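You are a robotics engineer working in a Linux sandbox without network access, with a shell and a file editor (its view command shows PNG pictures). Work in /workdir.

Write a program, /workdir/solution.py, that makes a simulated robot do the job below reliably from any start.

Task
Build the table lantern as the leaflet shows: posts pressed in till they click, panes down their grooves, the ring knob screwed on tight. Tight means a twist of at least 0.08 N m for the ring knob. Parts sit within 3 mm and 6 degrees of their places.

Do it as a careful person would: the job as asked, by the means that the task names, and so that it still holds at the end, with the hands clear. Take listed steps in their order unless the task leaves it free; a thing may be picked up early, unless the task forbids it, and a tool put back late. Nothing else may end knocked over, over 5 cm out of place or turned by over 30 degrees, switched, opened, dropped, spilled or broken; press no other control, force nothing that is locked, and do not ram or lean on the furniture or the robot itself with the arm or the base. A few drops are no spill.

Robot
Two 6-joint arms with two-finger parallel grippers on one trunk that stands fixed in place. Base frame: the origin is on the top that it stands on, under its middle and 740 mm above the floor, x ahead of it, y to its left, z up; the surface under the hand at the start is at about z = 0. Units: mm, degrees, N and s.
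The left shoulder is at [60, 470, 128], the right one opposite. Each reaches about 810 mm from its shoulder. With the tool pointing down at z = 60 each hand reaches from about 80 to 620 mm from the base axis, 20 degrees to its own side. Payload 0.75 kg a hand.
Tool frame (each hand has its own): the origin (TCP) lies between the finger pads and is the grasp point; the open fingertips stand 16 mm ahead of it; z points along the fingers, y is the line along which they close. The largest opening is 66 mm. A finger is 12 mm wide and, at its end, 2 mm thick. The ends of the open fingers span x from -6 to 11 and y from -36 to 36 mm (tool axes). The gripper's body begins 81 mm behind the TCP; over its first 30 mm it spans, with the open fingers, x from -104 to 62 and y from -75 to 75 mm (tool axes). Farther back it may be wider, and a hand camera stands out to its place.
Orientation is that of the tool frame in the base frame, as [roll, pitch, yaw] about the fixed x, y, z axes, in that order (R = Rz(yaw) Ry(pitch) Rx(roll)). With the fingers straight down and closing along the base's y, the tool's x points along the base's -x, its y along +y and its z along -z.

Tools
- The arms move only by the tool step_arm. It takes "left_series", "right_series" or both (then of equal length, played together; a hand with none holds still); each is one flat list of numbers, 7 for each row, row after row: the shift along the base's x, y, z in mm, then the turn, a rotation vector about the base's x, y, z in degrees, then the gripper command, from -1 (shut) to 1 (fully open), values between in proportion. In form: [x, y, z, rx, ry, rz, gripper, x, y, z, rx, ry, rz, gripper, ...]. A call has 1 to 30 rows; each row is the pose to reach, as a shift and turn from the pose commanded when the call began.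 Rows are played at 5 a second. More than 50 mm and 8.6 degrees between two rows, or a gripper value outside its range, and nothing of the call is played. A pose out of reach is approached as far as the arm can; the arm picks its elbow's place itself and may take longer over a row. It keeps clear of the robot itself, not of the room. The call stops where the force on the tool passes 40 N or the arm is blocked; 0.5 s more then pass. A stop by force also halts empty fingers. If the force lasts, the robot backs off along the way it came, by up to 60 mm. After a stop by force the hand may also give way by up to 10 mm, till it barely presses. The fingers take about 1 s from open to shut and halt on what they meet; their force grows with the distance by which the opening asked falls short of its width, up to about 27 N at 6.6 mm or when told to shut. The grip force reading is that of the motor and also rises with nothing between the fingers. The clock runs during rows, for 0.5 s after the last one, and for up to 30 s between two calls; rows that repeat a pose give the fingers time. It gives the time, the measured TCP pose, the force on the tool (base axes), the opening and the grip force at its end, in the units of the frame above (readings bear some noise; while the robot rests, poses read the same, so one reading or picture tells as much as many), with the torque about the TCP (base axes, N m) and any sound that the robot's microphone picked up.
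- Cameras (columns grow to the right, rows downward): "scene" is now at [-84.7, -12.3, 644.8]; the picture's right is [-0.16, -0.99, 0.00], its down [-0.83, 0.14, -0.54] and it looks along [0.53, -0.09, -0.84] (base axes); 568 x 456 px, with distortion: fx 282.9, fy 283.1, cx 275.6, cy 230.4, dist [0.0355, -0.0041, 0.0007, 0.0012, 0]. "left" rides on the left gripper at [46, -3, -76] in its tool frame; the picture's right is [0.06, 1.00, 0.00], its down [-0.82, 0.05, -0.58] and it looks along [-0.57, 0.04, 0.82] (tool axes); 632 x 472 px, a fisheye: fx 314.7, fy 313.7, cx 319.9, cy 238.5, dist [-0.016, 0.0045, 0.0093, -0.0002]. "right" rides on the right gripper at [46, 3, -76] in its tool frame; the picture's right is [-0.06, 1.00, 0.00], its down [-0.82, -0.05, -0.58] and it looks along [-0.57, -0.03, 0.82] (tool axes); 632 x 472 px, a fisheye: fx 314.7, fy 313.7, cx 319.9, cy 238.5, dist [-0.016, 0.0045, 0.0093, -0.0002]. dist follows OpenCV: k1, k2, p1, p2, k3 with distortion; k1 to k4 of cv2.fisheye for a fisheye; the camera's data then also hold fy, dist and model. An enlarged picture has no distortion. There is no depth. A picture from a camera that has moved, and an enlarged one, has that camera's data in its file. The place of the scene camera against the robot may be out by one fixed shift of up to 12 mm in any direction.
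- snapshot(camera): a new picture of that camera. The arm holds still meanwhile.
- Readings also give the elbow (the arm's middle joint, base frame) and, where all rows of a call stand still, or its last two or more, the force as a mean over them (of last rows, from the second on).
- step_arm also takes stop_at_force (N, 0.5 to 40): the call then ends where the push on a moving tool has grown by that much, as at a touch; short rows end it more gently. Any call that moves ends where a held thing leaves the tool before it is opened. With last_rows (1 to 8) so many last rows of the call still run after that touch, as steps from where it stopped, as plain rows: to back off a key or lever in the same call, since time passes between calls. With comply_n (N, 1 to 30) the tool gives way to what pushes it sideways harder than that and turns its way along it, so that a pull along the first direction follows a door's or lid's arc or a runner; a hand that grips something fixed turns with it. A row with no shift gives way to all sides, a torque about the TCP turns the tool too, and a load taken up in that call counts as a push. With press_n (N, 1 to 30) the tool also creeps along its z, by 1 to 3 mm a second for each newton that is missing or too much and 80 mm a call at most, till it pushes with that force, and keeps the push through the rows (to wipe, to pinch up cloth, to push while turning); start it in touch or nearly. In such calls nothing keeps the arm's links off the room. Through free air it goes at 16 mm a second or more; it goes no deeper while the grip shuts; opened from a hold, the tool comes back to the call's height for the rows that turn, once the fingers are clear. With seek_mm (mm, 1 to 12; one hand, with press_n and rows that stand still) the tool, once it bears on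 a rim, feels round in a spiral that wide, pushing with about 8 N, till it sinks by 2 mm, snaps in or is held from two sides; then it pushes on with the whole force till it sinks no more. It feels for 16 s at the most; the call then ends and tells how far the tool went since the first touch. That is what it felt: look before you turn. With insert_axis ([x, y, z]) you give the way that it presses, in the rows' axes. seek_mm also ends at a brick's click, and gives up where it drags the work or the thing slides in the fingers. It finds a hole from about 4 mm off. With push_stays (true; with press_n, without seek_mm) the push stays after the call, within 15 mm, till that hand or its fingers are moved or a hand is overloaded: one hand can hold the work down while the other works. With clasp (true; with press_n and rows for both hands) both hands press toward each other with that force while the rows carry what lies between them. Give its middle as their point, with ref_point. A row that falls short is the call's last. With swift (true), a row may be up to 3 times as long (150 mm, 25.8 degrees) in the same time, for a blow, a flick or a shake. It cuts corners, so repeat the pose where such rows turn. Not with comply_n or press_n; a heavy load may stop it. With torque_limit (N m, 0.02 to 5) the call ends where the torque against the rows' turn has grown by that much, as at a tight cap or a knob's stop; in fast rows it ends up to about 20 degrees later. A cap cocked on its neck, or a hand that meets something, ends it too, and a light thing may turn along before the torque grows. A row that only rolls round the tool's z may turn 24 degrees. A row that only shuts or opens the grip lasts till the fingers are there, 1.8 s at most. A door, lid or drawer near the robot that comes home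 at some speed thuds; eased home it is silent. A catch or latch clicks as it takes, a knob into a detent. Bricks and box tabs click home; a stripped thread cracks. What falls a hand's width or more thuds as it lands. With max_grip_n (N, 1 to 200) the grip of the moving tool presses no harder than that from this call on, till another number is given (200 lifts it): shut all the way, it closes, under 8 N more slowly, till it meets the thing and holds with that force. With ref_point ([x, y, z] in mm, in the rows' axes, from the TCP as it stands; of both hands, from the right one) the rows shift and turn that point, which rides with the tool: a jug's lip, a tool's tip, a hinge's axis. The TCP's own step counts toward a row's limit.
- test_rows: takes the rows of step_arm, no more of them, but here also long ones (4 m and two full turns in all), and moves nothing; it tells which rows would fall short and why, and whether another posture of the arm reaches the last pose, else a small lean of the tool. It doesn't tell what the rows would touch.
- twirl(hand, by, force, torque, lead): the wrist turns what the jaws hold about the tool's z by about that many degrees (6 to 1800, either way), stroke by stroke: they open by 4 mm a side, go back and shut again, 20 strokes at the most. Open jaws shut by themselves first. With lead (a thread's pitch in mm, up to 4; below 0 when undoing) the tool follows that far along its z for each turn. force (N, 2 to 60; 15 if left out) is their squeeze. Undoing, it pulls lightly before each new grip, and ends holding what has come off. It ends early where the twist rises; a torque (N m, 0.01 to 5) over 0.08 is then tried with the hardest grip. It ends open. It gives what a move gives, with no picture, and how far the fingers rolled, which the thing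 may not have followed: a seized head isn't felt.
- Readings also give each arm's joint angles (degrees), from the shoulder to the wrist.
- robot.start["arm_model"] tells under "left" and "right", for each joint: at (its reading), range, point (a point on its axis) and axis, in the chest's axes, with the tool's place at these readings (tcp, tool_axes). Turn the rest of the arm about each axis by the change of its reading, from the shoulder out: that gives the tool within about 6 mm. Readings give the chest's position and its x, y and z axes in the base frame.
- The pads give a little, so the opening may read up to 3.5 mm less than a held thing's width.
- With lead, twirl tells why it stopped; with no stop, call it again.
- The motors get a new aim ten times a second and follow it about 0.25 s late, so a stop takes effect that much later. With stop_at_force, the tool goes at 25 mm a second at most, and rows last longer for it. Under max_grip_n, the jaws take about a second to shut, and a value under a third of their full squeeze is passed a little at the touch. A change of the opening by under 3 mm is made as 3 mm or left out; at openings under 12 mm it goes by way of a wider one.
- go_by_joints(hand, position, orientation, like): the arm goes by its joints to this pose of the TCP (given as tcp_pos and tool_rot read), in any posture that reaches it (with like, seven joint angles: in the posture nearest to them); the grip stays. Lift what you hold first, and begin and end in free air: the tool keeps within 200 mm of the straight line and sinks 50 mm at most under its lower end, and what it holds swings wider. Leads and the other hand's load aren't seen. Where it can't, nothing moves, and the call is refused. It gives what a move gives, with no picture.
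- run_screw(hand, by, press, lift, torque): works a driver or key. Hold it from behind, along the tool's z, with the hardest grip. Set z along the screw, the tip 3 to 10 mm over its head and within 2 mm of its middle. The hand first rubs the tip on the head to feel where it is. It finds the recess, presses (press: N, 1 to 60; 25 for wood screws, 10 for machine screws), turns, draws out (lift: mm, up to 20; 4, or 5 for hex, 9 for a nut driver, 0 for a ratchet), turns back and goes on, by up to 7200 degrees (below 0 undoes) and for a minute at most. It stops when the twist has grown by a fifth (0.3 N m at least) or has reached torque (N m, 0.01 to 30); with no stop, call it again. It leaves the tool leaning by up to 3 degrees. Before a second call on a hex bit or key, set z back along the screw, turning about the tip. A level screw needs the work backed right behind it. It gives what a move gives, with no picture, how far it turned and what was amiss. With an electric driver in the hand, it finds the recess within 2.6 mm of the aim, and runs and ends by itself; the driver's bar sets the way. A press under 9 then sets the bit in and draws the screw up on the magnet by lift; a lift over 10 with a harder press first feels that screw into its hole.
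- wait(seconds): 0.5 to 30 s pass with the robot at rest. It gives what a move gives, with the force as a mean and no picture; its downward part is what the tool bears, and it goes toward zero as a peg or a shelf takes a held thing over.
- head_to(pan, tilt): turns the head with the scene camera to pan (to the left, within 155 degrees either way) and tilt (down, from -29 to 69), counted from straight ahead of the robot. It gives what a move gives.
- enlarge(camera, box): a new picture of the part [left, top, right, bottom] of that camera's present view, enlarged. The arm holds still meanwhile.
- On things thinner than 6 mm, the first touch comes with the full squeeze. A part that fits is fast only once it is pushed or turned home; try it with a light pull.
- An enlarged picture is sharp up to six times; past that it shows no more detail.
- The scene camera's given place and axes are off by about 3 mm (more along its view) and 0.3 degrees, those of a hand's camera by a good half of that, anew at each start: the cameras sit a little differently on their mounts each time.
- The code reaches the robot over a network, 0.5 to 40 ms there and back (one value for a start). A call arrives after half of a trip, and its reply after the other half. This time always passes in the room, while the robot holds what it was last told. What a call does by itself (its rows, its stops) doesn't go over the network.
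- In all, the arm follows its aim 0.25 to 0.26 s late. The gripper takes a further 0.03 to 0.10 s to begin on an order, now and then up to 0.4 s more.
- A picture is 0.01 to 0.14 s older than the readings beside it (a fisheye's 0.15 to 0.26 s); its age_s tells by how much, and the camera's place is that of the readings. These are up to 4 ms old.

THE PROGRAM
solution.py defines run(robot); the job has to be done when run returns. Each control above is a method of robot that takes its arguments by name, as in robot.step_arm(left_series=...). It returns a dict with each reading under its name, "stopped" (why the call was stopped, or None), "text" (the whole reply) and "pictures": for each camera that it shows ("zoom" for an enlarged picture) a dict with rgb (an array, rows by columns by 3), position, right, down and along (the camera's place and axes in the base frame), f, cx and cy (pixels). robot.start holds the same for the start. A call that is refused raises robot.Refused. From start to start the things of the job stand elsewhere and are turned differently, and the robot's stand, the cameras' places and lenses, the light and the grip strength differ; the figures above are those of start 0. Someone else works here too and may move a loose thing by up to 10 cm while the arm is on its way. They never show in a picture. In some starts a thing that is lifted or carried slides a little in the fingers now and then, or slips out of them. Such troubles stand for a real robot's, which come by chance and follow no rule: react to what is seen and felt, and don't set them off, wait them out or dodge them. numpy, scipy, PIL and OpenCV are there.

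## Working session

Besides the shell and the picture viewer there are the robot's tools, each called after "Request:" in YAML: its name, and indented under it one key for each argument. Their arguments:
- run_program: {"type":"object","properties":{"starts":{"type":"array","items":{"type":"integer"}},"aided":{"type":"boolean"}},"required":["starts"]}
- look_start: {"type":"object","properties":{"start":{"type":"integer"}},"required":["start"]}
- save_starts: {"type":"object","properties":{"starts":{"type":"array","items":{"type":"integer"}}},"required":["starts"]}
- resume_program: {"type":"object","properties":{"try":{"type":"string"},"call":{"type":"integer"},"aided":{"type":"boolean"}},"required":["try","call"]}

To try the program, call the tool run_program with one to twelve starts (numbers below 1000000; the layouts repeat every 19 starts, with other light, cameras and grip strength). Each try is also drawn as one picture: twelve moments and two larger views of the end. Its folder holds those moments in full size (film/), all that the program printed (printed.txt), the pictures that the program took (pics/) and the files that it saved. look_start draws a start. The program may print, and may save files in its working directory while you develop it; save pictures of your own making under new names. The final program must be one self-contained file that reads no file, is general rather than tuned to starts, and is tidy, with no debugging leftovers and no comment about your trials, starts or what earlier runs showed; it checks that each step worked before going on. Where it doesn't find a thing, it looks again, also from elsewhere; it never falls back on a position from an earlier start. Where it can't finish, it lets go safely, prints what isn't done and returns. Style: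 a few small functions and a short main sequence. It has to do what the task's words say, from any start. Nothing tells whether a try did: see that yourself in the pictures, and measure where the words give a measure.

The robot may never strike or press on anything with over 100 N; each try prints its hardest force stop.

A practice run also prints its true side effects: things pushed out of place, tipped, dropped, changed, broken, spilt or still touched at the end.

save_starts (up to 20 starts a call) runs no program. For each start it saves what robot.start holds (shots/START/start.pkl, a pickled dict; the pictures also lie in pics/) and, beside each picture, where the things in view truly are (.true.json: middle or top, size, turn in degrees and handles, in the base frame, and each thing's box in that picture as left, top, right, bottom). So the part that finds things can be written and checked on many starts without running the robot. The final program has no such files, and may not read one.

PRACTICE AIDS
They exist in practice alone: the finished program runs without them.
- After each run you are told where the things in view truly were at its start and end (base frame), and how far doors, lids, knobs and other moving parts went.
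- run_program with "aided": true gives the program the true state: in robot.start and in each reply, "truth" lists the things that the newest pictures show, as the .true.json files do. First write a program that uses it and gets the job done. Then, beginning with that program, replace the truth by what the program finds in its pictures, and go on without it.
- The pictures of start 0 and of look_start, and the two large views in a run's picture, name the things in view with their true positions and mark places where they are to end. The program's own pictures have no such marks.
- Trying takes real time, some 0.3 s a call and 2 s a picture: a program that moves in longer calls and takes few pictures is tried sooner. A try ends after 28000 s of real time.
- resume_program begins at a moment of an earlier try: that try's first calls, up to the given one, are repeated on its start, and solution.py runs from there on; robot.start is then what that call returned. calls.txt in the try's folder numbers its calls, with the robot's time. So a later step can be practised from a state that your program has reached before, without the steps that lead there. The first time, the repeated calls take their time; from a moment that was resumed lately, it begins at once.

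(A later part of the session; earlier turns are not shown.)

```bash
cd /workdir && wc -l src/*.py dev/*.py && cat src/a_geo.py src/b_shapes.py src/b2_parts.py
```

```text
   68 src/a_geo.py
   93 src/b2_parts.py
   65 src/b_shapes.py
  152 src/c_vision.py
   64 src/d_kin.py
  164 src/e_world.py
  161 src/f_arm.py
   95 src/g_plan.py
   89 src/h_parts.py
  153 src/j_job.py
   12 dev/an2.py
    8 dev/an2b.py
    7 dev/an3.py
   62 dev/basic.py
   53 dev/dims.py
   45 dev/dims2.py
   33 dev/dims3.py
   28 dev/dims4.py
   88 dev/hooks.py
   15 dev/lay.py
   10 dev/plot.py
   20 dev/selfcol.py
   14 dev/selfcol2.py
   14 dev/selfcol3.py
   10 dev/side.py
   17 dev/stiff.py
   39 dev/x1.py
   20 dev/x2.py
   14 dev/x3.py
   26 dev/x4.py
   26 dev/x5.py
 1665 total
import contextlib
import dataclasses
import functools
import itertools

import cv2
import numpy as np
from scipy.linalg import block_diag
from scipy.sparse.csgraph import dijkstra
from scipy.spatial import ConvexHull
from scipy.spatial.distance import cdist
from scipy.spatial.transform import Rotation

inv, norm = np.linalg.inv, np.linalg.norm


class Trouble(Exception):
    """A step did not work out."""


# ---------------------------------------------------------------- poses (4 x 4, mm and degrees)

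def shift(x=0.0, y=0.0, z=0.0):
    T = np.eye(4)
    T[:3, 3] = x, y, z
    return T


def turn(x=0.0, y=0.0, z=0.0):
    T = np.eye(4)
    T[:3, :3] = Rotation.from_rotvec([x, y, z], degrees=True).as_matrix()
    return T


def pose_of(twist):
    return shift(*twist[:3]) @ turn(*twist[3:])


def twist_of(T):
    return np.r_[T[:3, 3], Rotation.from_matrix(T[:3, :3]).as_rotvec(degrees=True)]


def apply(T, points):
    """Points of frame T in its parent frame; T may be a stack of poses."""
    moved = np.asarray(points, float) @ np.swapaxes(T[..., :3, :3], -1, -2)
    return moved + (T[:3, 3] if T.ndim == 2 else T[..., None, :3, 3])


def between(A, B, share):
    """The pose that share of the way from A to B."""
    return A @ pose_of(share * twist_of(inv(A) @ B))


def yaw_of(T):
    return np.degrees(np.arctan2(T[1, 0], T[0, 0]))


def carry(T):
    """The 6 x 6 matrix that turns a small twist in frame T into one in T's parent frame."""
    A = np.kron(np.eye(2), T[:3, :3])
    A[:3, 3:] = np.radians(np.cross(T[:3, 3], T[:3, :3].T).T)
    return A


def spread(mm, degrees):
    """Covariance of a twist with these standard deviations."""
    return np.diag(np.r_[np.broadcast_to(mm, 3), np.broadcast_to(degrees, 3)] ** 2.0)


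# ---------------------------------------------------------------- shapes of the parts

class Shape:
    """Points along the edges that pictures show, convex solids that hide, and boxes to keep clear of."""

    def __init__(self):
        self.solids, self.boxes = [], []
        self.points, self.along = np.zeros((0, 3)), np.zeros((0, 3))
        self.faces, self.round = np.zeros((0, 2, 3)), np.zeros(0, bool)

    def edge(self, a, b, faces=np.zeros((2, 3)), is_round=False):
        n = int(np.ceil(norm(b - a) / 1.5))
        self.points = np.vstack([self.points, a + np.outer((np.arange(n) + 0.5) / n, b - a)])
        self.along = np.vstack([self.along, np.tile((b - a) / norm(b - a), (n, 1))])
        self.faces = np.concatenate([self.faces, np.tile(faces, (n, 1, 1))])
        self.round = np.r_[self.round, [is_round] * n]

    def outline(self, corners, faces=np.zeros((2, 3))):
        for a, b in zip(corners, np.roll(corners, 1, 0)):
            self.edge(a, b, faces)
        return self

    def solid(self, *rings, edges=True):
        hull = ConvexHull(np.vstack(rings))
        self.solids.append(np.unique(hull.equations.round(6), axis=0))
        for i, neighbours in enumerate(hull.neighbors if edges else ()):
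            for j in neighbours[neighbours > i]:
                faces = hull.equations[[i, j], :3]
                if faces[0] @ faces[1] < 0.99999:
                    ends = hull.points[np.intersect1d(hull.simplices[i], hull.simplices[j])]
                    self.edge(*ends, faces, faces[0] @ faces[1] > 0.9)
        return self

    def box(self, half, low, high, x=0.0, y=0.0):
        self.boxes.append((shift(x, y, (low + high) / 2), np.r_[np.broadcast_to(half, 2), (high - low) / 2]))
        return self

    def add(self, other, T=np.eye(4)):
        self.boxes += [(T @ middle, half) for middle, half in other.boxes]
        self.solids += [planes @ inv(T) for planes in other.solids]
        self.points = np.vstack([self.points, apply(T, other.points)])
        self.along = np.vstack([self.along, other.along @ T[:3, :3].T])
        self.faces = np.concatenate([self.faces, other.faces @ T[:3, :3].T])
        self.round = np.r_[self.round, other.round]
        return self

    def hides(self, eye, points):
        hidden = np.zeros(len(points), bool)
        for planes in self.solids:
            rate = (points - eye) @ planes[:, :3].T
            cross = -(planes[:, :3] @ eye + planes[:, 3] + 0.08) / np.where(rate == 0, 1e-12, rate)
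            hidden |= np.where(rate < 0, cross, 0).max(1) < np.where(rate >= 0, cross, 1).min(1).clip(max=1)
        return hidden


def square(half, z, x=0.0, y=0.0):
    """Corners of a level square, or of a rectangle if half is a pair."""
    return np.c_[np.array([[1, 1], [-1, 1], [-1, -1], [1, -1]]) * half + [x, y], [z] * 4].astype(float)


def circle(radius, z, sides=48):
    a = np.arange(sides) * 2 * np.pi / sides
    return np.c_[radius * np.cos(a), radius * np.sin(a), [z] * sides]



def base_shape():
    S = Shape().solid(square(66, 4.5), square(66, 22.9)).outline(square(65, 24))
    S.solid(circle(24, 24), circle(24, 34)).outline(circle(20.6, 34))
    for x, y, _ in square(50, 0):
        S.outline(square(5.77, 24, x, y)).outline(square(4.77, 22.9, x, y))
    return S.box(66, 0, 24).box(20, 24, 34)


def candle_shape():
    return Shape().solid(circle(20, 0), circle(20, 70)).box(18, 0, 70).box(2, 70, 77)


def post_shape():
    S = Shape()
    for yaw in QUARTERS:
        S.add(Shape().solid(square(3, 0, 5, 5), square(3, 111, 5, 5), square(2.05, 116, 5.95, 5.95)), turn(z=yaw))
    return S.solid(square(4, -13), square(4, 123.2), square(2.2, 125)).box(8, 0, 116).box(4, -13, 125)


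def pane_shape():
    """The glass hardly shows, so the edges are those of the print on one face."""
    S = Shape()
    for half, angle in (((39.5, 53.5), 0), ((36.5, 50.5), 0), ((1, 30), 0), ((1, 30), 60), ((1, 30), 120)):
        S.add(Shape().outline(square(half, 0), FLAT), shift(0, -1.5, 57) @ turn(x=90) @ turn(z=angle))
    return S.box((45.5, 1.5), 0, 114)


def frame_shape():
    S = Shape()
    for yaw in QUARTERS:
        bar = Shape().solid(square((61, 10.5), 0, 0, 50.5), square((61, 10.5), 12, 0, 50.5), edges=False)
        for half in (61, 40):
            bar.edge(np.array([half, half, 0.]), np.array([half, half, 12.]))
        S.add(bar.outline(square(4.4, 12, 50, 50)).box((61, 10.5), 0, 12, 0, 50.5), turn(z=yaw))
    for half, z in itertools.product((61, 40), (0, 12)):
        S.outline(square(half, z))
    return S


def roof_shape():
    S = Shape().solid(square(58, 8), square(58, 11)).solid(square(56, 11), square(17, 45))
    S.solid(square(16.9, 45), square(16.9, 66)).solid(circle(3, 66, 24), circle(3, 74.3, 24))
    return S.box(39, 0, 8).box(58, 8, 14).box(40, 14, 30).box(17, 30, 66).box(3, 66, 75)


def knob_shape():
    S = Shape().solid(circle(12, 0), circle(12, 9), circle(6.7, 14)).outline(circle(4.4, 0, 24))
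    rings = [apply(shift(z=29) @ turn(y=a) @ shift(x=13.9), circle(2.95, 0, 16)) for a in range(0, 360, 15)]
    for ring, after in zip(rings, rings[1:] + rings[:1]):
        P, way = Shape().solid(ring, after), (after - ring).mean(0)
        keep = np.abs(P.along @ way) > 0.9 * norm(way)
        P.points, P.along, P.faces, P.round = P.points[keep], P.along[keep], P.faces[keep], P.round[keep] | True
        S.add(P)
    return S.box(11, 0, 12).box((17, 3), 12, 46)


def board_shape(half, height, slot):
    S = Shape().solid(square(half, 0), square(half, height - 0.7), square(np.subtract(half, 0.7), height))
    for x in SLOTS:
        S.outline(square(slot, height, x))
    return S.box(half, 0, height)


@functools.lru_cache(64)
def hand_shape(gap):
    """The gripper in its tool frame; only the fingers' ends have edges."""
    S = Shape()
    for side in (1, -1):
        tip, middle, root = (np.array([[x, side * (gap / 2 + y), z] for x in xs for y in ys]) for xs, ys, z in FINGER)
        S.solid(tip, middle).solid(middle, root, edges=False)
    keep = S.points[:, 2] > -28
    S.points, S.along, S.faces, S.round = S.points[keep], S.along[keep], S.faces[keep], S.round[keep]
    for half, x, front, back in (((20, 75), 0, -58, -100), ((80, 28), -36, -82, -135), ((36, 36), 0, -82, -235)):
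        S.solid(square(half, front, x), square(half, back, x), edges=False)
    return S


def hand_balls(gap):
    """Balls (x, y, z, radius) that cover the gripper in its tool frame, the fingers' first."""
    z = np.r_[15.7, 8, 0, np.arange(-10, -70, -10)]
    xs, ys, zs = (np.array(v) for v in zip(*FINGER))
    balls = [np.c_[np.interp(-z, -zs, x), side * (gap / 2 + np.interp(-z, -zs, y)), z, 0 * z]
             for x in xs.T for y in ys.T for side in (1, -1)]
    balls += [[[0, y, -84, 22] for y in (-56, -28, 0, 28, 56)], [[x, 0, -108, 30] for x in (-86, -45, 0)]]
    return np.vstack([*balls, [[50, 0, -76, 15], [0, 0, -150, 38], [0, 0, -200, 38]]])


FLAT = np.array([[0, 0, 1], [0, 0, -1]])
QUARTERS = 0, 90, 180, 270
SLOTS = -75, -25, 25, 75
FINGER = ((-1.27, 8.58), (0, 1.4), 15.7), ((-16.1, 17.8), (3.65, 20.8), -30), ((-26, 25), (5, 28), -58)
```

```bash
cd /workdir && cat src/c_vision.py src/d_kin.py src/e_world.py
```

```text
# ---------------------------------------------------------------- fitting shapes to pictures

BINS = 12


class View:
    """An undistorted picture, its camera's pose and, by direction, the edge nearest to each pixel."""

    def __init__(self, picture, pose):
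        self.pose, self.rgb = pose, picture['rgb']
        self.f, self.centre = picture['f'], np.array([picture['cx'], picture['cy']])
        self.size = np.array(self.rgb.shape[1::-1])
        place, angle = find_edges(self.rgb)
        self.edges = np.vstack([place, [[1e4, 1e4]]]).astype(np.float32)
        self.nearest = np.full((BINS, *self.rgb.shape[:2]), -1, np.int32)
        pixel = np.clip(np.rint(place).astype(int), 0, self.size - 1)
        for b in range(BINS):
            chosen = np.flatnonzero(np.abs((angle - b * 180 / BINS + 90) % 180 - 90) < 17)
            if len(chosen):
                index = np.full(self.rgb.shape[:2], -1, np.int32)
                index[pixel[chosen, 1], pixel[chosen, 0]] = chosen
                _, label = cv2.distanceTransformWithLabels((index < 0).astype(np.uint8), cv2.DIST_L2, 5,
                                                           labelType=cv2.DIST_LABEL_PIXEL)
                self.nearest[b] = index[index >= 0][label - 1]

    def pixels(self, in_camera):
        return self.f * in_camera[..., :2] / np.maximum(in_camera[..., 2:], 1.0) + self.centre

    def project(self, points):
        return self.pixels(apply(inv(self.pose), points))

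    def inside(self, pixels, margin=4):
        return ((pixels > margin) & (pixels < self.size - 1 - margin)).all(-1)

    def to_edge(self, pixels, normals):
        """The way from each pixel to the nearest edge that runs across its normal."""
        b = np.rint(np.arctan2(normals[..., 1], normals[..., 0]) * (BINS / np.pi)).astype(int) % BINS
        at = np.clip(pixels + 0.5, 0, self.size - 1).astype(int)
        return self.edges[self.nearest[b, at[..., 1], at[..., 0]]] - pixels


def find_edges(rgb):
    """Sub-pixel places of a picture's colour edges and the directions of their normals."""
    smooth = cv2.GaussianBlur(np.log(rgb.astype(np.float32) + 25), (0, 0), 1.0)
    gx, gy = (cv2.Scharr(smooth, -1, *d, scale=1 / 32) for d in ((1, 0), (0, 1)))
    xx, xy, yy = ((a * b).mean(2) for a, b in ((gx, gx), (gx, gy), (gy, gy)))
    strength = np.sqrt((xx + yy + np.hypot(xx - yy, 2 * xy)) / 2)
    xx, xy, yy = (cv2.GaussianBlur(m, (0, 0), 1.2) for m in (xx, xy, yy))
    angle = np.arctan2(2 * xy, xx - yy) / 2
    u, v = np.meshgrid(*(np.arange(n, dtype=np.float32) for n in rgb.shape[1::-1]))
    nu, nv = np.cos(angle), np.sin(angle)
    before, after = (cv2.remap(strength, u + s * nu, v + s * nv, cv2.INTER_LINEAR,
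                               borderMode=cv2.BORDER_REPLICATE) for s in (-1, 1))
    clear = np.hypot(xx - yy, 2 * xy) > 0.7 * (xx + yy)
    on = (strength > before) & (strength >= after) & clear & (strength > max(0.012, 3 * np.median(strength)))
    step = (after - before)[on] / (2 * (2 * strength - before - after)[on])
    return np.c_[u[on] + step * nu[on], v[on] + step * nv[on]], np.degrees(angle[on])


def visible(view, shape, T, others=(), most=500):
    """Edge points and their directions, in the shape's frame, that the view shows of it at pose T."""
    eye = (inv(T) @ view.pose)[:3, 3]
    sight = shape.points - eye
    sight /= norm(sight, axis=1, keepdims=True)
    first, second = np.einsum('nij,nj->in', shape.faces, sight)
    edge_on = (shape.faces.prod(1).sum(1) < -0.99) & (np.abs(first) < 0.22)
    keep = (~shape.round | (first * second < 0)) & ~edge_on & (norm(np.cross(shape.along, sight), axis=1) > 0.1)
    keep &= view.inside(view.project(apply(T, shape.points))) & (apply(inv(view.pose) @ T, shape.points)[:, 2] > 20)
    index = np.flatnonzero(keep)
    for other, place in ((shape, T), *others):
        into = inv(place) @ T
        index = index[~other.hides(apply(into, eye), apply(into, shape.points[index]))]
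    cell = (view.project(apply(T, shape.points[index])) // 4).astype(int)
    index = index[np.sort(np.unique(cell @ [1, 4096], return_index=True)[1])]
    index = index[np.linspace(0, len(index) - 1, min(most, len(index))).astype(int)]
    return shape.points[index], shape.along[index]


def misfit(view, samples, poses, slopes=True):
    """For each pose and edge point: the distance to the picture's edge, its part along the normal,
    and how that part changes with a twist of the shape."""
    points, along = (s.astype(np.float32) for s in samples)
    M = (inv(view.pose) @ poses).astype(np.float32)
    back = M[:, :3, :3].transpose(0, 2, 1)
    p, d = points @ back + M[:, None, :3, 3], along @ back
    depth = np.maximum(p[..., 2:], 1.0)
    ray = p[..., :2] / depth
    normal = (d[..., :2] - ray * d[..., 2:])[..., ::-1] * np.float32([-1, 1])
    normal /= np.hypot(normal[..., :1], normal[..., 1:]) + 1e-9
    way = view.to_edge(view.f * ray + view.centre.astype(np.float32), normal)
    across = (way * normal).sum(-1)
    distance = np.maximum(np.abs(across), np.hypot(way[..., 0], way[..., 1]) - 1.5)
    if not slopes:
        return distance
    pull = (np.concatenate([normal, -(normal * ray).sum(-1, keepdims=True)], -1) * (view.f / depth)) @ M[:, :3, :3]
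    return distance, across, np.concatenate([pull, np.radians(np.cross(points, pull))], -1)


def poses_of(T, twists):
    P = np.tile(np.eye(4), (len(twists), 1, 1))
    P[:, :3, :3] = Rotation.from_rotvec(twists[:, 3:], degrees=True).as_matrix()
    P[:, :3, 3] = twists[:, :3]
    return T @ P


def descend(views, samples, T, prior, twists, reaches):
    """Draws each of the twists of T to the edges within ever shorter reach (pixels)."""
    for reach in reaches:
        parts = [misfit(v, s, poses_of(T, twists)) for v, s in zip(views, samples)]
        distance, across, slope = (np.concatenate(x, 1).astype(float) for x in zip(*parts))
        weight = 1 / (1 + (distance / reach) ** 2) ** 2
        pull = (slope * weight[..., None]).transpose(0, 2, 1) / (reach ** 2 * max(1, distance.shape[1] / 150))
        sureness = pull @ slope
        twists = twists + np.linalg.solve(sureness + prior, pull @ across[..., None] - prior @ twists[..., None])[..., 0]
    return twists, np.exp(-(distance / reach) ** 2 / 2).mean(1), sureness


class Fit:
    """A shape's pose, the share of its edges that were found there, and the pose's inverse covariance."""

    def __init__(self, pose, score=0.0, sureness=np.zeros((6, 6))):
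        self.pose, self.score, self.sureness = pose, score, sureness


def fit(views, shape, T, cov, others=(), tries=2500):
    """Finds the shape's pose near T; cov is the covariance of T's error as a twist in the shape's frame."""
    def sample(pose, most):
        return [visible(v, shape, pose, others, most) for v in views]

    samples = sample(T, 200)
    if sum(len(s[0]) for s in samples) < 15:
        return Fit(T)
    prior = inv(cov)
    slope = np.concatenate([misfit(v, s, T[None])[2][0] for v, s in zip(views, samples)])
    blur = np.sqrt(np.mean((slope @ cov * slope).sum(1)))
    reach = np.clip(blur / 4, 2, 14)
    twists = np.random.default_rng(0).multivariate_normal(np.zeros(6), cov, tries, method='cholesky')
    distance = np.hstack([misfit(v, (s[0][::2], s[1][::2]), poses_of(T, twists), False) for v, s in zip(views, samples)])
    twists = np.vstack([np.zeros(6), twists[np.argsort(-np.exp(-(distance / reach) ** 2 / 2).mean(1))[:60]]])
    twists, score, _ = descend(views, samples, T, prior, twists, np.geomspace(1.5 * reach, 1.5, 9))
    for count in (40, 20):
        best = twists[np.argmax(score - 0.004 * (twists @ prior * twists).sum(1))]
        samples = sample(T @ pose_of(best), 500)
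        if sum(len(s[0]) for s in samples) < 15:
            return Fit(T)
        sureness = descend(views, samples, T, prior, best[None], [4.0])[2][0]
        twists = np.random.default_rng(1).multivariate_normal(best, inv(sureness / 30 + prior), count, method='cholesky')
        twists, score, sureness = descend(views, samples, T, prior, np.vstack([best, twists]), [3, 2, 1.5, 1, 1, 1])
    i = np.argmax(score - 0.004 * (twists @ prior * twists).sum(1))
    return Fit(T @ pose_of(twists[i]), score[i], sureness[i])


# ---------------------------------------------------------------- kinematics

def spins(axis, degrees):
    """Turns about the y (1) or z (2) axis by each of the angles."""
    c, s = np.cos(np.radians(degrees)), np.sin(np.radians(degrees))
    i, j = (axis + 1) % 3, (axis + 2) % 3
    T = np.tile(np.eye(4), (*np.shape(degrees), 1, 1))
    T[..., i, i], T[..., j, j], T[..., j, i], T[..., i, j] = c, c, s, -s
    return T


class Linkage:
    """One arm's joints: waist, shoulder, elbow, forearm roll, wrist pitch and wrist roll."""
    AXES = 2, 1, 1, 2, 1, 2
    USED = [0, 1, 3, 4, 5, 6]

    def __init__(self, model, chest):
        shoulder, elbow, wrist = np.array(model['point'])[[1, 3, 5]]
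        mirror = model['axis'][0][2]
        self.signs = np.array([mirror, 1, 1, mirror, 1, mirror])
        self.shoulder = shoulder + chest
        self.upper, self.fore, self.hand = norm(elbow - shoulder), norm(wrist - elbow), norm(model['tcp'] - wrist)
        ahead = (elbow - shoulder) @ np.cross(model['axis'][1], [0, 0, 1])
        self.crank = np.degrees(np.arctan2(ahead, (elbow - shoulder)[2])) - model['at'][1]
        self.low, self.high = np.array(model['range'])[self.USED].T
        self.links = [shift(*self.shoulder), np.eye(4), shift(*(turn(y=self.crank) @ shift(z=self.upper))[:3, 3]),
                      shift(z=self.fore), np.eye(4), np.eye(4)]

    def frames(self, q):
        """The frame after each joint, and the tool's, for one set of angles or many."""
        T, frames = np.eye(4), []
        for link, axis, angle in zip(self.links, self.AXES, np.moveaxis(q, -1, 0)):
            T = T @ link @ spins(axis, angle)
            frames.append(T)
        return frames + [T @ shift(z=self.hand)]

    def tool(self, q):
        return self.frames(q)[-1]

    def angles(self, T):
        """The angles for one tool pose or many; nan where the arm is too short."""
        x, y, z = np.moveaxis(T[..., :3, 3] - self.hand * T[..., :3, 2] - self.shoulder, -1, 0)
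        cosine = (x * x + y * y + z * z - self.upper ** 2 - self.fore ** 2) / (2 * self.upper * self.fore)
        bend = np.arccos(np.where(np.abs(cosine) < 1, cosine, np.nan))
        lean = np.arctan2(np.hypot(x, y), z) - np.arctan2(self.fore * np.sin(bend), self.upper + self.fore * cosine)
        waist, lean, bend = np.degrees([np.arctan2(y, x), lean, bend])
        W = spins(1, -lean - bend) @ spins(2, -waist) @ T
        wrist = np.degrees([np.arctan2(W[..., 1, 2], W[..., 0, 2]), np.arccos(W[..., 2, 2].clip(-1, 1)),
                            np.arctan2(W[..., 2, 1], -W[..., 2, 0])])
        return np.stack([waist, lean - self.crank, bend + self.crank, *wrist], -1)

    def loads(self, q):
        """A measure of the arm's own weight on each joint."""
        *frames, tool = self.frames(q)
        masses = (2, frames[2][:3, 3], 0.4), (3, frames[3][:3, 3], 0.5), (6, apply(tool, [0, 0, -110]), 0.9)
        return np.array([sum(m * np.cross(F[:3, axis], F[:3, 3] - p)[2] for link, p, m in masses if j < link) / 500
                         for j, (F, axis) in enumerate(zip(frames, self.AXES))])

    def slopes(self, q):
        """The tool's twist, in its own frame, for one degree of each joint."""
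        *frames, tool = self.frames(q)
        return np.array([carry(inv(tool) @ F)[:, 3 + axis] for F, axis in zip(frames, self.AXES)]).T



# ---------------------------------------------------------------- what is known of all poses

class Node:
    """A frame that rides on a parent frame. The belief holds the covariance of its error."""

    def __init__(self, belief, parent, local, cov):
        self.belief, self.parent, self.local = belief, parent, local
        self.at = slice(len(belief.cov), len(belief.cov) + len(cov))
        belief.cov = block_diag(belief.cov, cov)
        belief.nodes.append(self)

    @property
    def pose(self):
        return self.local if self.parent is None else self.parent.pose @ self.local

    def own_slopes(self):
        return np.eye(6)

    def slopes(self):
        """This frame's twist for a change of each of the belief's unknowns."""
        J = np.zeros((6, len(self.belief.cov))) if self.parent is None else carry(inv(self.local)) @ self.parent.slopes()
        J[:, self.at] = self.own_slopes()
        return J

    def correct(self, step):
        self.local = self.local @ pose_of(step)

    def doubt(self, cov):
        self.belief.cov[self.at, self.at] += cov

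    def put(self, parent, local, cov):
        """Forgets what was known of this frame."""
        self.parent, self.local = parent, local
        self.belief.cov[self.at] = self.belief.cov[:, self.at] = 0
        self.doubt(cov)

    def attach(self, parent):
        """Lets it ride on another frame from where it is now."""
        A = np.eye(len(self.belief.cov))
        self.local, A[self.at] = self.belief.relate(parent, self)
        self.parent, self.belief.cov = parent, A @ self.belief.cov @ A.T


class Joints(Node):
    """An arm's linkage, whose true angles differ from the readings by errors that depend on the posture."""

    def __init__(self, belief, linkage):
        spreads = np.repeat([1.3, 0.4, 0.4, 0.6], 6)
        super().__init__(belief, None, np.eye(4), np.diag(spreads ** 2))
        self.linkage, self.errors, self.reading, self.q = linkage, np.zeros(len(spreads)), None, None

    def terms(self, q):
        terms = np.ones(6), np.sin(np.radians(q)), np.cos(np.radians(q)), self.linkage.loads(q)
        return np.hstack([np.diag(t) for t in terms])

    def reading_at(self, q):
        return q - self.terms(q - self.q + self.reading) @ self.errors

    def own_slopes(self):
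        return self.linkage.slopes(self.q) @ self.terms(self.reading)

    def correct(self, step=0.0):
        self.errors = self.errors + step
        self.q = self.reading + self.terms(self.reading) @ self.errors
        self.local = self.linkage.tool(self.q)


class Belief:
    """A Kalman filter over the poses of the arms, the cameras and the things."""

    def __init__(self):
        self.nodes, self.cov = [], np.zeros((0, 0))

    def relate(self, a, b):
        """The pose of b on a (None: the base frame), and its slopes."""
        if a is None:
            return b.pose, b.slopes()
        T = inv(a.pose) @ b.pose
        return T, b.slopes() - carry(inv(T)) @ a.slopes()

    def error(self, a, b):
        """The covariance of b's pose on a."""
        J = self.relate(a, b)[1]
        return J @ self.cov @ J.T

    def learn(self, a, b, measured, sureness):
        """Takes in a measured pose of b on a, with its inverse covariance."""
        total = np.zeros(len(self.cov))
        for _ in range(3):
            T, J = self.relate(a, b)
            gain = self.cov @ J.T @ np.linalg.solve(np.eye(6) + sureness @ J @ self.cov @ J.T, sureness)
            step = gain @ (twist_of(inv(T) @ measured) + J @ total) - total
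            total += step
            for node in self.nodes:
                node.correct(step[node.at])
        cov = self.cov - gain @ J @ self.cov
        self.cov = (cov + cov.T) / 2


class Thing(Node):
    def __init__(self, belief, name, shape, parent=None, local=np.eye(4), cov=np.zeros((6, 6))):
        super().__init__(belief, parent, local, cov)
        self.name, self.shape = name, shape

    def family(self):
        """Itself and the things that ride on it."""
        return [self] + [t for node in self.belief.nodes if node.parent is self and isinstance(node, Thing)
                         for t in node.family()]

    def whole(self):
        S = Shape()
        for thing in self.family():
            S.add(thing.shape, inv(self.pose) @ thing.pose)
        return S


def camera_pose(picture):
    T = shift(*picture['position'])
    T[:3, :3] = Rotation.from_matrix(np.array([picture[k] for k in ('right', 'down', 'along')]).T).as_matrix()
    return T


class Camera(Node):
    def __init__(self, belief, robot, name, parent, local, cov):
        super().__init__(belief, parent, local, cov)
        self.robot, self.name, self.data = robot, name, robot.start['pictures'][name]

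    def view(self, points):
        """An enlarged picture of these points, or None if they are out of sight."""
        p = apply(inv(self.pose), points)
        off = np.hypot(p[:, 0], p[:, 1]) + 1e-9
        angle = np.arctan2(off, p[:, 2])
        radius = self.data['f'] * (np.tan(angle) if self.parent is None else angle)
        pixels = (p[:, :2] * (radius / off)[:, None] + [self.data['cx'], self.data['cy']])[angle < 0.95]
        if len(pixels):
            size = self.data['rgb'].shape[1::-1]
            low, high = np.clip([pixels.min(0) - 8, pixels.max(0) + 8], 0, size).astype(int)
            if min(high - low) >= 16:
                zoom = self.robot.enlarge(camera=self.name, box=[*low.tolist(), *high.tolist()])['pictures']['zoom']
                if self.parent:
                    self.parent.track(camera_pose(zoom) @ inv(self.parent.mount), self.parent.joints.reading)
                return View(zoom, self.pose)

    def see(self, view, thing, shape, least=0.4):
        """Fits a shape that rides on the thing to the view and learns from it; gives the share of edges found."""
        view.pose = self.pose
        family = thing.family() if shape is not thing.shape else [thing]
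        others = [(t.shape, t.pose) for t in self.belief.nodes if isinstance(t, Thing) and t not in family]
        found = fit([view], shape, thing.pose, 3 * self.belief.error(self, thing) + spread(0.3, 0.2), others)
        if found.score >= least:
            self.belief.learn(self, thing, inv(self.pose) @ found.pose, found.sureness / 12)
        return found.score

    def look(self, *things, least=0.4):
        """Looks at each of the things, with what rides on it, in one picture; gives the shares of edges found."""
        shapes = [t.shape if isinstance(t, Hand) else t.whole() for t in things]
        points = []
        for thing, shape in zip(things, shapes):
            unsure = 2.5 * np.sqrt(np.diag(self.belief.error(self, thing))[:3]) + 2
            points += [apply(thing.pose, shape.points[::8] + unsure * c) for c in itertools.product((-1, 1), repeat=3)]
        view = self.view(np.vstack(points))
        return [self.see(view, t, s, least) if view else 0.0 for t, s in zip(things, shapes)]
```

```bash
cd /workdir && cat src/f_arm.py src/g_plan.py src/h_parts.py
```

```text
# ---------------------------------------------------------------- moving an arm

PLAY = np.array([0.35, 0.17, 0.43, 0.08, 0.08, 0.26])   # degrees by which each moving joint trails its aim,
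DRAG = np.array([0, 0.38, 0, 0, 0, 0])                  # more of that for each unit of load,
SAG = np.array([0, 0.82, 0.53, 0.5, 0.5, 0])            # and degrees by which it gives way to that load
SWAY = spread(1.2, 0.3)                                 # the tool's error beyond the joints' errors
PER_DEGREE = np.array([8, 9, 6, 3, 3.5, 1.5])           # mm that the hand travels for a degree of each joint
STIFFNESS = np.array([3.8, 3.8, 3.2, 1.7, 1.7, 1.7])    # N m for each degree that a joint is short of its aim
SHOULDER = np.array([0, 1.0, 0, 0, 0, 0])


class Hand(Thing):
    """One arm's tool frame, with its camera, and the moves that make up for the joints' friction."""

    def __init__(self, belief, robot, side):
        self.robot, self.linkage = robot, Linkage(robot.start['arm_model'][side], np.array([0, 0, 128.0]))
        self.joints = Joints(belief, self.linkage)
        super().__init__(belief, side, None, self.joints, np.eye(4), SWAY)
        self.note(robot.start)
        self.mount = inv(self.read) @ camera_pose(robot.start['pictures'][side])
        self.camera = Camera(belief, robot, side, self, self.mount, spread(1.7, 0.2))
        self.opening = 66.0
        self.lose_aim()

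    @property
    def q(self):
        return self.joints.q

    def lose_aim(self):
        """For when the robot has changed the commanded pose by itself."""
        self.bias = np.zeros(6)
        self.aim, self.aim_known = self.aim_for(self.joints.reading, 0), False

    def aim_for(self, reading, way):
        """What to command so that joints that move this way (1 or -1) come to rest at these readings."""
        load = self.linkage.loads(reading)
        return reading + self.bias - SAG * load + way * (PLAY + DRAG * np.abs(load))

    def find_aim(self):
        """In free air: commands the present pose outright, so that later rows start from a known pose."""
        if not self.aim_known:
            self.lose_aim()
            T = self.linkage.tool(self.aim)
            turned = Rotation.from_matrix(T[:3, :3]).as_euler('xyz', degrees=True)
            with contextlib.suppress(self.robot.Refused):
                self.note(self.robot.go_by_joints(hand=self.name, position=T[:3, 3].tolist(), orientation=turned.tolist(),
                                                  like=self.reply[self.name + '_joint angles']))
                self.aim_known = True

    def note(self, reply):
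        """Takes in the readings of a reply."""
        self.reply, self.gap = reply, reply[self.name + '_finger_gap']
        self.shape = hand_shape(round(self.gap, 1))
        read = shift(*reply[self.name + '_tcp_pos'])
        read[:3, :3] = Rotation.from_euler('xyz', reply[self.name + '_tool_rot'], degrees=True).as_matrix()
        self.track(read, np.array(reply[self.name + '_joint angles'])[Linkage.USED] * self.linkage.signs)

    def track(self, read, reading):
        """Takes in the tool's pose as the motors read it, given joint readings near it."""
        self.read = read
        J, miss = self.linkage.slopes(reading), twist_of(inv(self.linkage.tool(reading)) @ self.read)
        reading = reading + J.T @ np.linalg.solve(J @ J.T + spread(1.5, 1), miss)
        if self.joints.reading is not None:
            kept = np.exp(-norm((reading - self.joints.reading) * PER_DEGREE) / 400)
            self.local = pose_of(kept * twist_of(self.local))
            self.belief.cov[self.at] *= kept
            self.belief.cov[:, self.at] *= kept
            self.doubt((1 - kept ** 2) * SWAY)
        self.joints.reading = reading
        self.joints.correct()

    def angles(self, T):
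        return self.linkage.angles(T @ inv(self.local))

    def pose_at(self, q):
        return self.linkage.tool(q) @ self.local

    def spare(self, q):
        """Degrees left to the nearest joint limit; below 0 where the posture is not to be had."""
        inward = self.linkage.signs[0]
        low = np.array([min(76.5 * inward, -62 * inward), -100, 20, -170, 10, -172])
        high = np.array([max(76.5 * inward, -62 * inward), 68, 145, 170, 124, 172])
        reading = q - self.q + self.joints.reading
        return np.nan_to_num(np.minimum(reading - low, high - reading).min(-1), nan=-99)

    def follow(self, path, hold=1, free=True, **stops):
        """Plays true joint angles row by row. In free air it learns how far the arm sags from its aim."""
        at, aim, aims, used = self.joints.reading, self.aim, [], False
        for q in path:
            reading = self.joints.reading_at(q)
            moves = np.abs(reading - at) * PER_DEGREE > 0.25
            aim = np.where(moves, self.aim_for(reading, np.sign(reading - at)), aim)
            at, used = np.where(moves, reading, at), used | moves
            aims.append(aim)
        done = self.play(aims + aims[-1:] * hold, **stops)
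        if done and free:
            self.bias = self.bias + 0.4 * used * (at - self.joints.reading)
        return done

    def play(self, aims, **stops):
        """Commands these joint angles; tells whether all rows were played."""
        for first in range(0, len(aims), 30):
            start, rows = self.linkage.tool(self.aim), []
            for self.aim in aims[first:first + 30]:
                T = self.linkage.tool(self.aim)
                rows += [*(T - start)[:3, 3], *twist_of(T @ inv(start))[3:], self.opening / 33 - 1]
            self.note(self.robot.step_arm(**{self.name + '_series': [float(x) for x in rows]}, **stops))
            if self.reply['stopped'] or 'out of reach' in self.reply['text']:
                self.lose_aim()
                return False
        return True

    def swing(self, postures, hold=2):
        """Goes through the postures by the joints."""
        path = []
        for a, b in zip([self.q, *postures], postures):
            ways = np.array([self.linkage.slopes(q) @ (b - a) for q in np.linspace(a, b, 5)])
            rows = int(max(norm(ways[:, :3], axis=1).max() / 36, norm(ways[:, 3:], axis=1).max() / 6.5)) + 1
            path += list(np.linspace(a, b, rows + 1)[1:]) + [b]
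        if not self.follow(path, hold):
            raise Trouble(f'the {self.name} arm was stopped on its way')

    def straight(self, start, end, pace):
        """The postures along the straight way between two tool poses, pace mm apart."""
        way = twist_of(inv(start) @ end)
        rows = int(max(norm(way[:3]), 3 * norm(way[3:])) / pace) + 1
        path = self.angles(np.array([between(start, end, (i + 1) / rows) for i in range(rows)]))
        if self.spare(path).min() < -2:
            raise Trouble(f'the {self.name} arm cannot reach')
        return path

    def line(self, T, pace=10.0, **how):
        return self.follow(self.straight(self.pose, T, pace), **how)

    def settle(self, T, point, within=0.8, tries=5):
        """In free air, takes this point of the tool frame to where it is at the pose T. The big joints
        stick and slip by millimetres, so the wrist takes out what is left sideways."""
        for _ in range(tries):
            miss, twist = apply(T, point) - apply(self.pose, point), twist_of(T @ inv(self.pose))[3:]
            if norm(miss[:2]) > 4 or abs(miss[2]) > 2 or norm(twist[:2]) > 0.9:
                self.line(T)
            elif norm(miss[:2]) > within or abs(twist[2]) > 0.5:
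                J = carry(shift(*-apply(self.pose, point)) @ self.pose) @ self.linkage.slopes(self.q)
                weight = np.array([1, 1, 0.2, 0.5, 0.5, 1.2])
                step = np.linalg.lstsq(weight[:, None] * J[:, 3:], weight * np.r_[miss, twist], rcond=None)[0]
                self.follow([self.q + np.r_[0, 0, 0, step]])
            else:
                break

    def press(self, newtons, point):
        """Bears down on this point of the tool frame for a moment; gives what was heard."""
        J = carry(shift(*-apply(self.pose, point)) @ self.pose) @ self.linkage.slopes(self.q)
        aim, lean = self.aim, -np.degrees(J[2] * newtons / 1000) / STIFFNESS
        self.play([aim + share * lean for share in (0.3, 0.6, 0.8, 0.9, 1, 1, 1, 1, 0.6, 0.3, 0)])
        return self.reply['text'].partition('heard:')[2]

    def grip(self, opening, **how):
        self.opening = min(opening, 66.0)
        self.play([self.aim] * 3, **how)


# ---------------------------------------------------------------- keeping clear

def robot_shape():
    """The table top, the camera mast and the feet of the arms."""
    S = Shape().box(2000, -500, 0).box(45, 0, 40).box((80, 30), 0, 750, -55)
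    for y in (470, -470):
        S.box(95, 0, 25, 60, y).box(60, 0, 165, 60, y)
    return S


def box_balls(shape):
    """Balls along the edges of a shape's boxes."""
    points = []
    for middle, half in shape.boxes:
        grid = np.array(list(itertools.product(*(np.linspace(-1, 1, int(h / 12) + 2) for h in half))))
        points.append(apply(middle, grid[(np.abs(grid) == 1).sum(1) > 1] * half))
    return np.c_[np.vstack(points), np.zeros(sum(map(len, points)))]


def box_gaps(points, boxes):
    """Each point's distance to the nearest box."""
    least = np.full(points.shape[:-1], 1e3, np.float32)
    for middle, half in boxes:
        beyond = np.abs(apply(inv(middle).astype(np.float32), points.astype(np.float32))) - half.astype(np.float32)
        outside = np.maximum(beyond, 0)
        deepest = np.maximum(np.maximum(beyond[..., 0], beyond[..., 1]), beyond[..., 2])
        least = np.minimum(least, np.where(deepest > 0, np.sqrt(np.einsum('...i,...i', outside, outside)), deepest))
    return least


def arm_balls(hand, q, balls):
    """Centres and radii of these balls of the tool frame, followed by seven along the arm's links."""
    frames = hand.linkage.frames(q)
    shoulder, elbow, wrist = (frames[i][..., None, :3, 3] for i in (1, 2, 4))
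    links = [a + np.array(shares)[:, None] * (b - a) for a, b, shares in
             ((shoulder, elbow, [0.5, 0.75, 1]), (elbow, wrist, [0.2, 0.4, 0.6, 0.8]))]
    centres = np.concatenate([apply(frames[-1] @ hand.local, balls[:, :3]), *links], -2)
    return centres, np.r_[balls[:, 3], 35, 35, 45, 30, 30, 32, 32]


def clearance(hand, q, gap=None, loaded=True, ignore=()):
    """For each posture, the least distance (mm) from the arm and its load to everything else."""
    things = [t for t in hand.belief.nodes if isinstance(t, Thing)]
    load = hand.family()[1:]
    balls = hand_balls(hand.gap if gap is None else gap)
    for thing in load if loaded else ():
        carried = box_balls(thing.shape)
        balls = np.vstack([balls, np.c_[apply(inv(hand.pose) @ thing.pose, carried[:, :3]), carried[:, 3]]])
    centres, radii = arm_balls(hand, q, balls)
    boxes = [(t.pose @ middle, half) for t in things if t not in load and t not in ignore for middle, half in t.shape.boxes]
    gaps = [box_gaps(centres, boxes) - radii]
    far = np.r_[np.abs(balls[:, 2] + 175) > 40, [False] * 7]
    pairs = [(far, centres[..., -7:, :], radii[-7:] - 25)]
    for other in things:
        if isinstance(other, Hand) and other is not hand:
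            pairs.append((slice(None), *arm_balls(other, other.q, hand_balls(other.gap)[::2])))
    for mine, theirs, their_radii in pairs:
        apart = norm(centres[..., mine, None, :] - theirs[..., None, :, :], axis=-1)
        gaps.append((apart - their_radii).min(-1) - radii[mine])
    return np.concatenate(gaps, -1).min(-1)


def travel(hand, goal, hold=2):
    """Takes the arm to a posture by a way that keeps clear of everything."""
    hand.find_aim()
    ends = np.array([hand.q, goal])
    room = clearance(hand, ends) - 1
    random = np.random.default_rng(0)
    stops = hand.q + random.random((200, 1)) * (goal - hand.q)
    stops += random.normal([0, -15, -10, 0, 0, 0], [15, 15, 20, 15, 20, 15], stops.shape) * random.random((200, 1)) * 1.5
    stops = np.vstack([ends, ends + [0, -8, 0, 0, 0, 0], stops])
    stops = np.vstack([ends, stops[2:][(hand.spare(stops[2:]) > 2) & (clearance(hand, stops[2:]) > 25)]])
    length = cdist(stops * PER_DEGREE, stops * PER_DEGREE)
    cost = length + 60

    @functools.cache
    def clear(i, j):
        q = np.linspace(stops[i], stops[j], int(length[i, j] / 12) + 2)
        needed = (room + 0.15 * cdist(q * PER_DEGREE, ends * PER_DEGREE)).min(1).clip(max=25)
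        return (clearance(hand, q) >= needed).all()

    while clear.cache_info().currsize < 1500:
        before, way = dijkstra(cost, indices=1, return_predecessors=True)[1], [0]
        if before[0] < 0:
            break
        while way[-1] != 1:
            way.append(before[way[-1]])
        blocked = [(i, j) for i, j in zip(way, way[1:]) if not clear(i, j)]
        if not blocked:
            return hand.swing(stops[way[1:]], hold)
        for i, j in blocked:
            cost[i, j] = cost[j, i] = np.inf
    raise Trouble(f'no clear way for the {hand.name} arm')


# ---------------------------------------------------------------- how each part is taken and put in

PAD = 3.6, 0, 11    # the middle of the pads in the tool frame


def holds(point, yaws, tilts, pad=PAD):
    """Tool poses on a part that have the pads at this point of it."""
    return np.array([shift(*point) @ turn(z=yaw) @ turn(y=180 + tilt) @ shift(*np.negative(pad))
                     for yaw in yaws for tilt in tilts])


@dataclasses.dataclass
class Kind:
    name: str
    shape: Shape
    width: float        # between the fingers
    opening: float      # of the fingers before and after
    holds: np.ndarray
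    depth: float        # the way by which the fingers come and go
    lift: float         # the way up till it is clear of where it stood
    entry: float        # its height over its place when it first meets what takes it
    turns: tuple        # the turns about its z that leave it the same
    foot: float = 0.0   # the height of its leading end in its own frame


TILTS = range(-60, 61, 5)
BASE = Kind('base', base_shape(), 48, 66, holds((0, 0, 31), range(0, 360, 10), range(-30, 31, 10)), 30, 0, 0, QUARTERS)
CANDLE = Kind('candle', candle_shape(), 40, 62, holds((0, 0, 50), range(0, 360, 20), range(-60, 61, 10)), 45, 40, 10,
              tuple(range(0, 360, 20)))
POST = Kind('post', post_shape(), 16, 36, holds((0, 0, 80), QUARTERS, TILTS), 65, 40, 13, QUARTERS, -13)
PANE = Kind('pane', pane_shape(), 3, 24, holds((0, 0, 84), (0, 180), TILTS), 50, 45, 125, (0, 180))
FRAME = Kind('top frame', frame_shape(), 21, 42,
             np.vstack([turn(z=a) @ holds((0, 50.5, 7.5), (0, 180), TILTS) for a in QUARTERS]), 30, 40, 9, QUARTERS)
ROOF = Kind('roof', roof_shape(), 34, 56, holds((0, 0, 55), QUARTERS, TILTS), 40, 40, 8, QUARTERS)
ASIDE = [side * tilt for side in (1, -1) for tilt in range(100, 145, 5)]
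KNOB = Kind('ring knob', knob_shape(), 33.7, 56, holds((0, 0, 29), (90, 270), (0,), (0, 0, 2)), 40, 40, 9,
            tuple(range(0, 360, 20)))
KNOB_BY_COLLAR = dataclasses.replace(KNOB, width=24, opening=46, holds=holds((0, 0, 5), (90, 270), ASIDE, (3.6, 0, 9)))
KNOB_BY_RING = dataclasses.replace(KNOB, holds=holds((0, 0, 29), (90, 270), np.subtract(ASIDE, 25 * np.sign(ASIDE)), (3.6, 0, 12.5)))


class Part(Thing):
    def __init__(self, belief, kind, *where):
        super().__init__(belief, kind.name, kind.shape, *where)
        self.kind = kind


def effort(hand, poses):
    """How awkward these tool poses are, summed over the first axis; infinite where one is out of reach."""
    q = hand.angles(poses)
    spare = hand.spare(q)
    cost = 4 / (spare.clip(0) + 2) + 3 * (1 + poses[..., 2, 2]) + ((60 - q[..., 2]).clip(0) / 40) ** 2
    return np.where(spare > 1, cost + (q[..., 3] / 100) ** 2 + (q[..., 5] / 300) ** 2, np.inf).sum(0)


def taking(kind, at):
    """The tool's poses before, at and after the grip."""
    return np.array([at @ shift(z=-kind.depth), at, shift(z=kind.lift) @ at])


def leaving(kind, at):
    """The tool's poses before, at and after a part is put in."""
    return np.array([shift(z=kind.entry + 5) @ at, at, at @ shift(z=-kind.depth)])


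def choose(hands, part, places):
    """The easiest clear way to take the part and put it at one of the places: (cost, hand, hold, place)."""
    kind, options = part.kind, []
    for hand in hands:
        costs = effort(hand, taking(kind, part.pose @ kind.holds))
        for hold, cost in zip(kind.holds, costs):
            if cost < np.inf:
                cost += cramp(hand, part, taking(kind, part.pose @ hold))
                more = effort(hand, leaving(kind, places @ hold))
                options += [(cost + m, hand, hold, place) for m, place in zip(more, places) if cost + m < np.inf]
    best = (np.inf, None, None, None)
    for cost, hand, hold, place in sorted(options, key=lambda o: o[0])[:400]:
        if cost < best[0]:
            cost += cramp(hand, part, leaving(kind, place @ hold))
            best = min(best, (cost, hand, hold, place), key=lambda o: o[0])
    return best


def cramp(hand, part, poses):
    """How near the open hand comes to other things at these tool poses, as a cost."""
    room = clearance(hand, hand.angles(poses), part.kind.opening, False, [part]).min()
    return 8 / (room + 4) if room > 0.5 else np.inf
```

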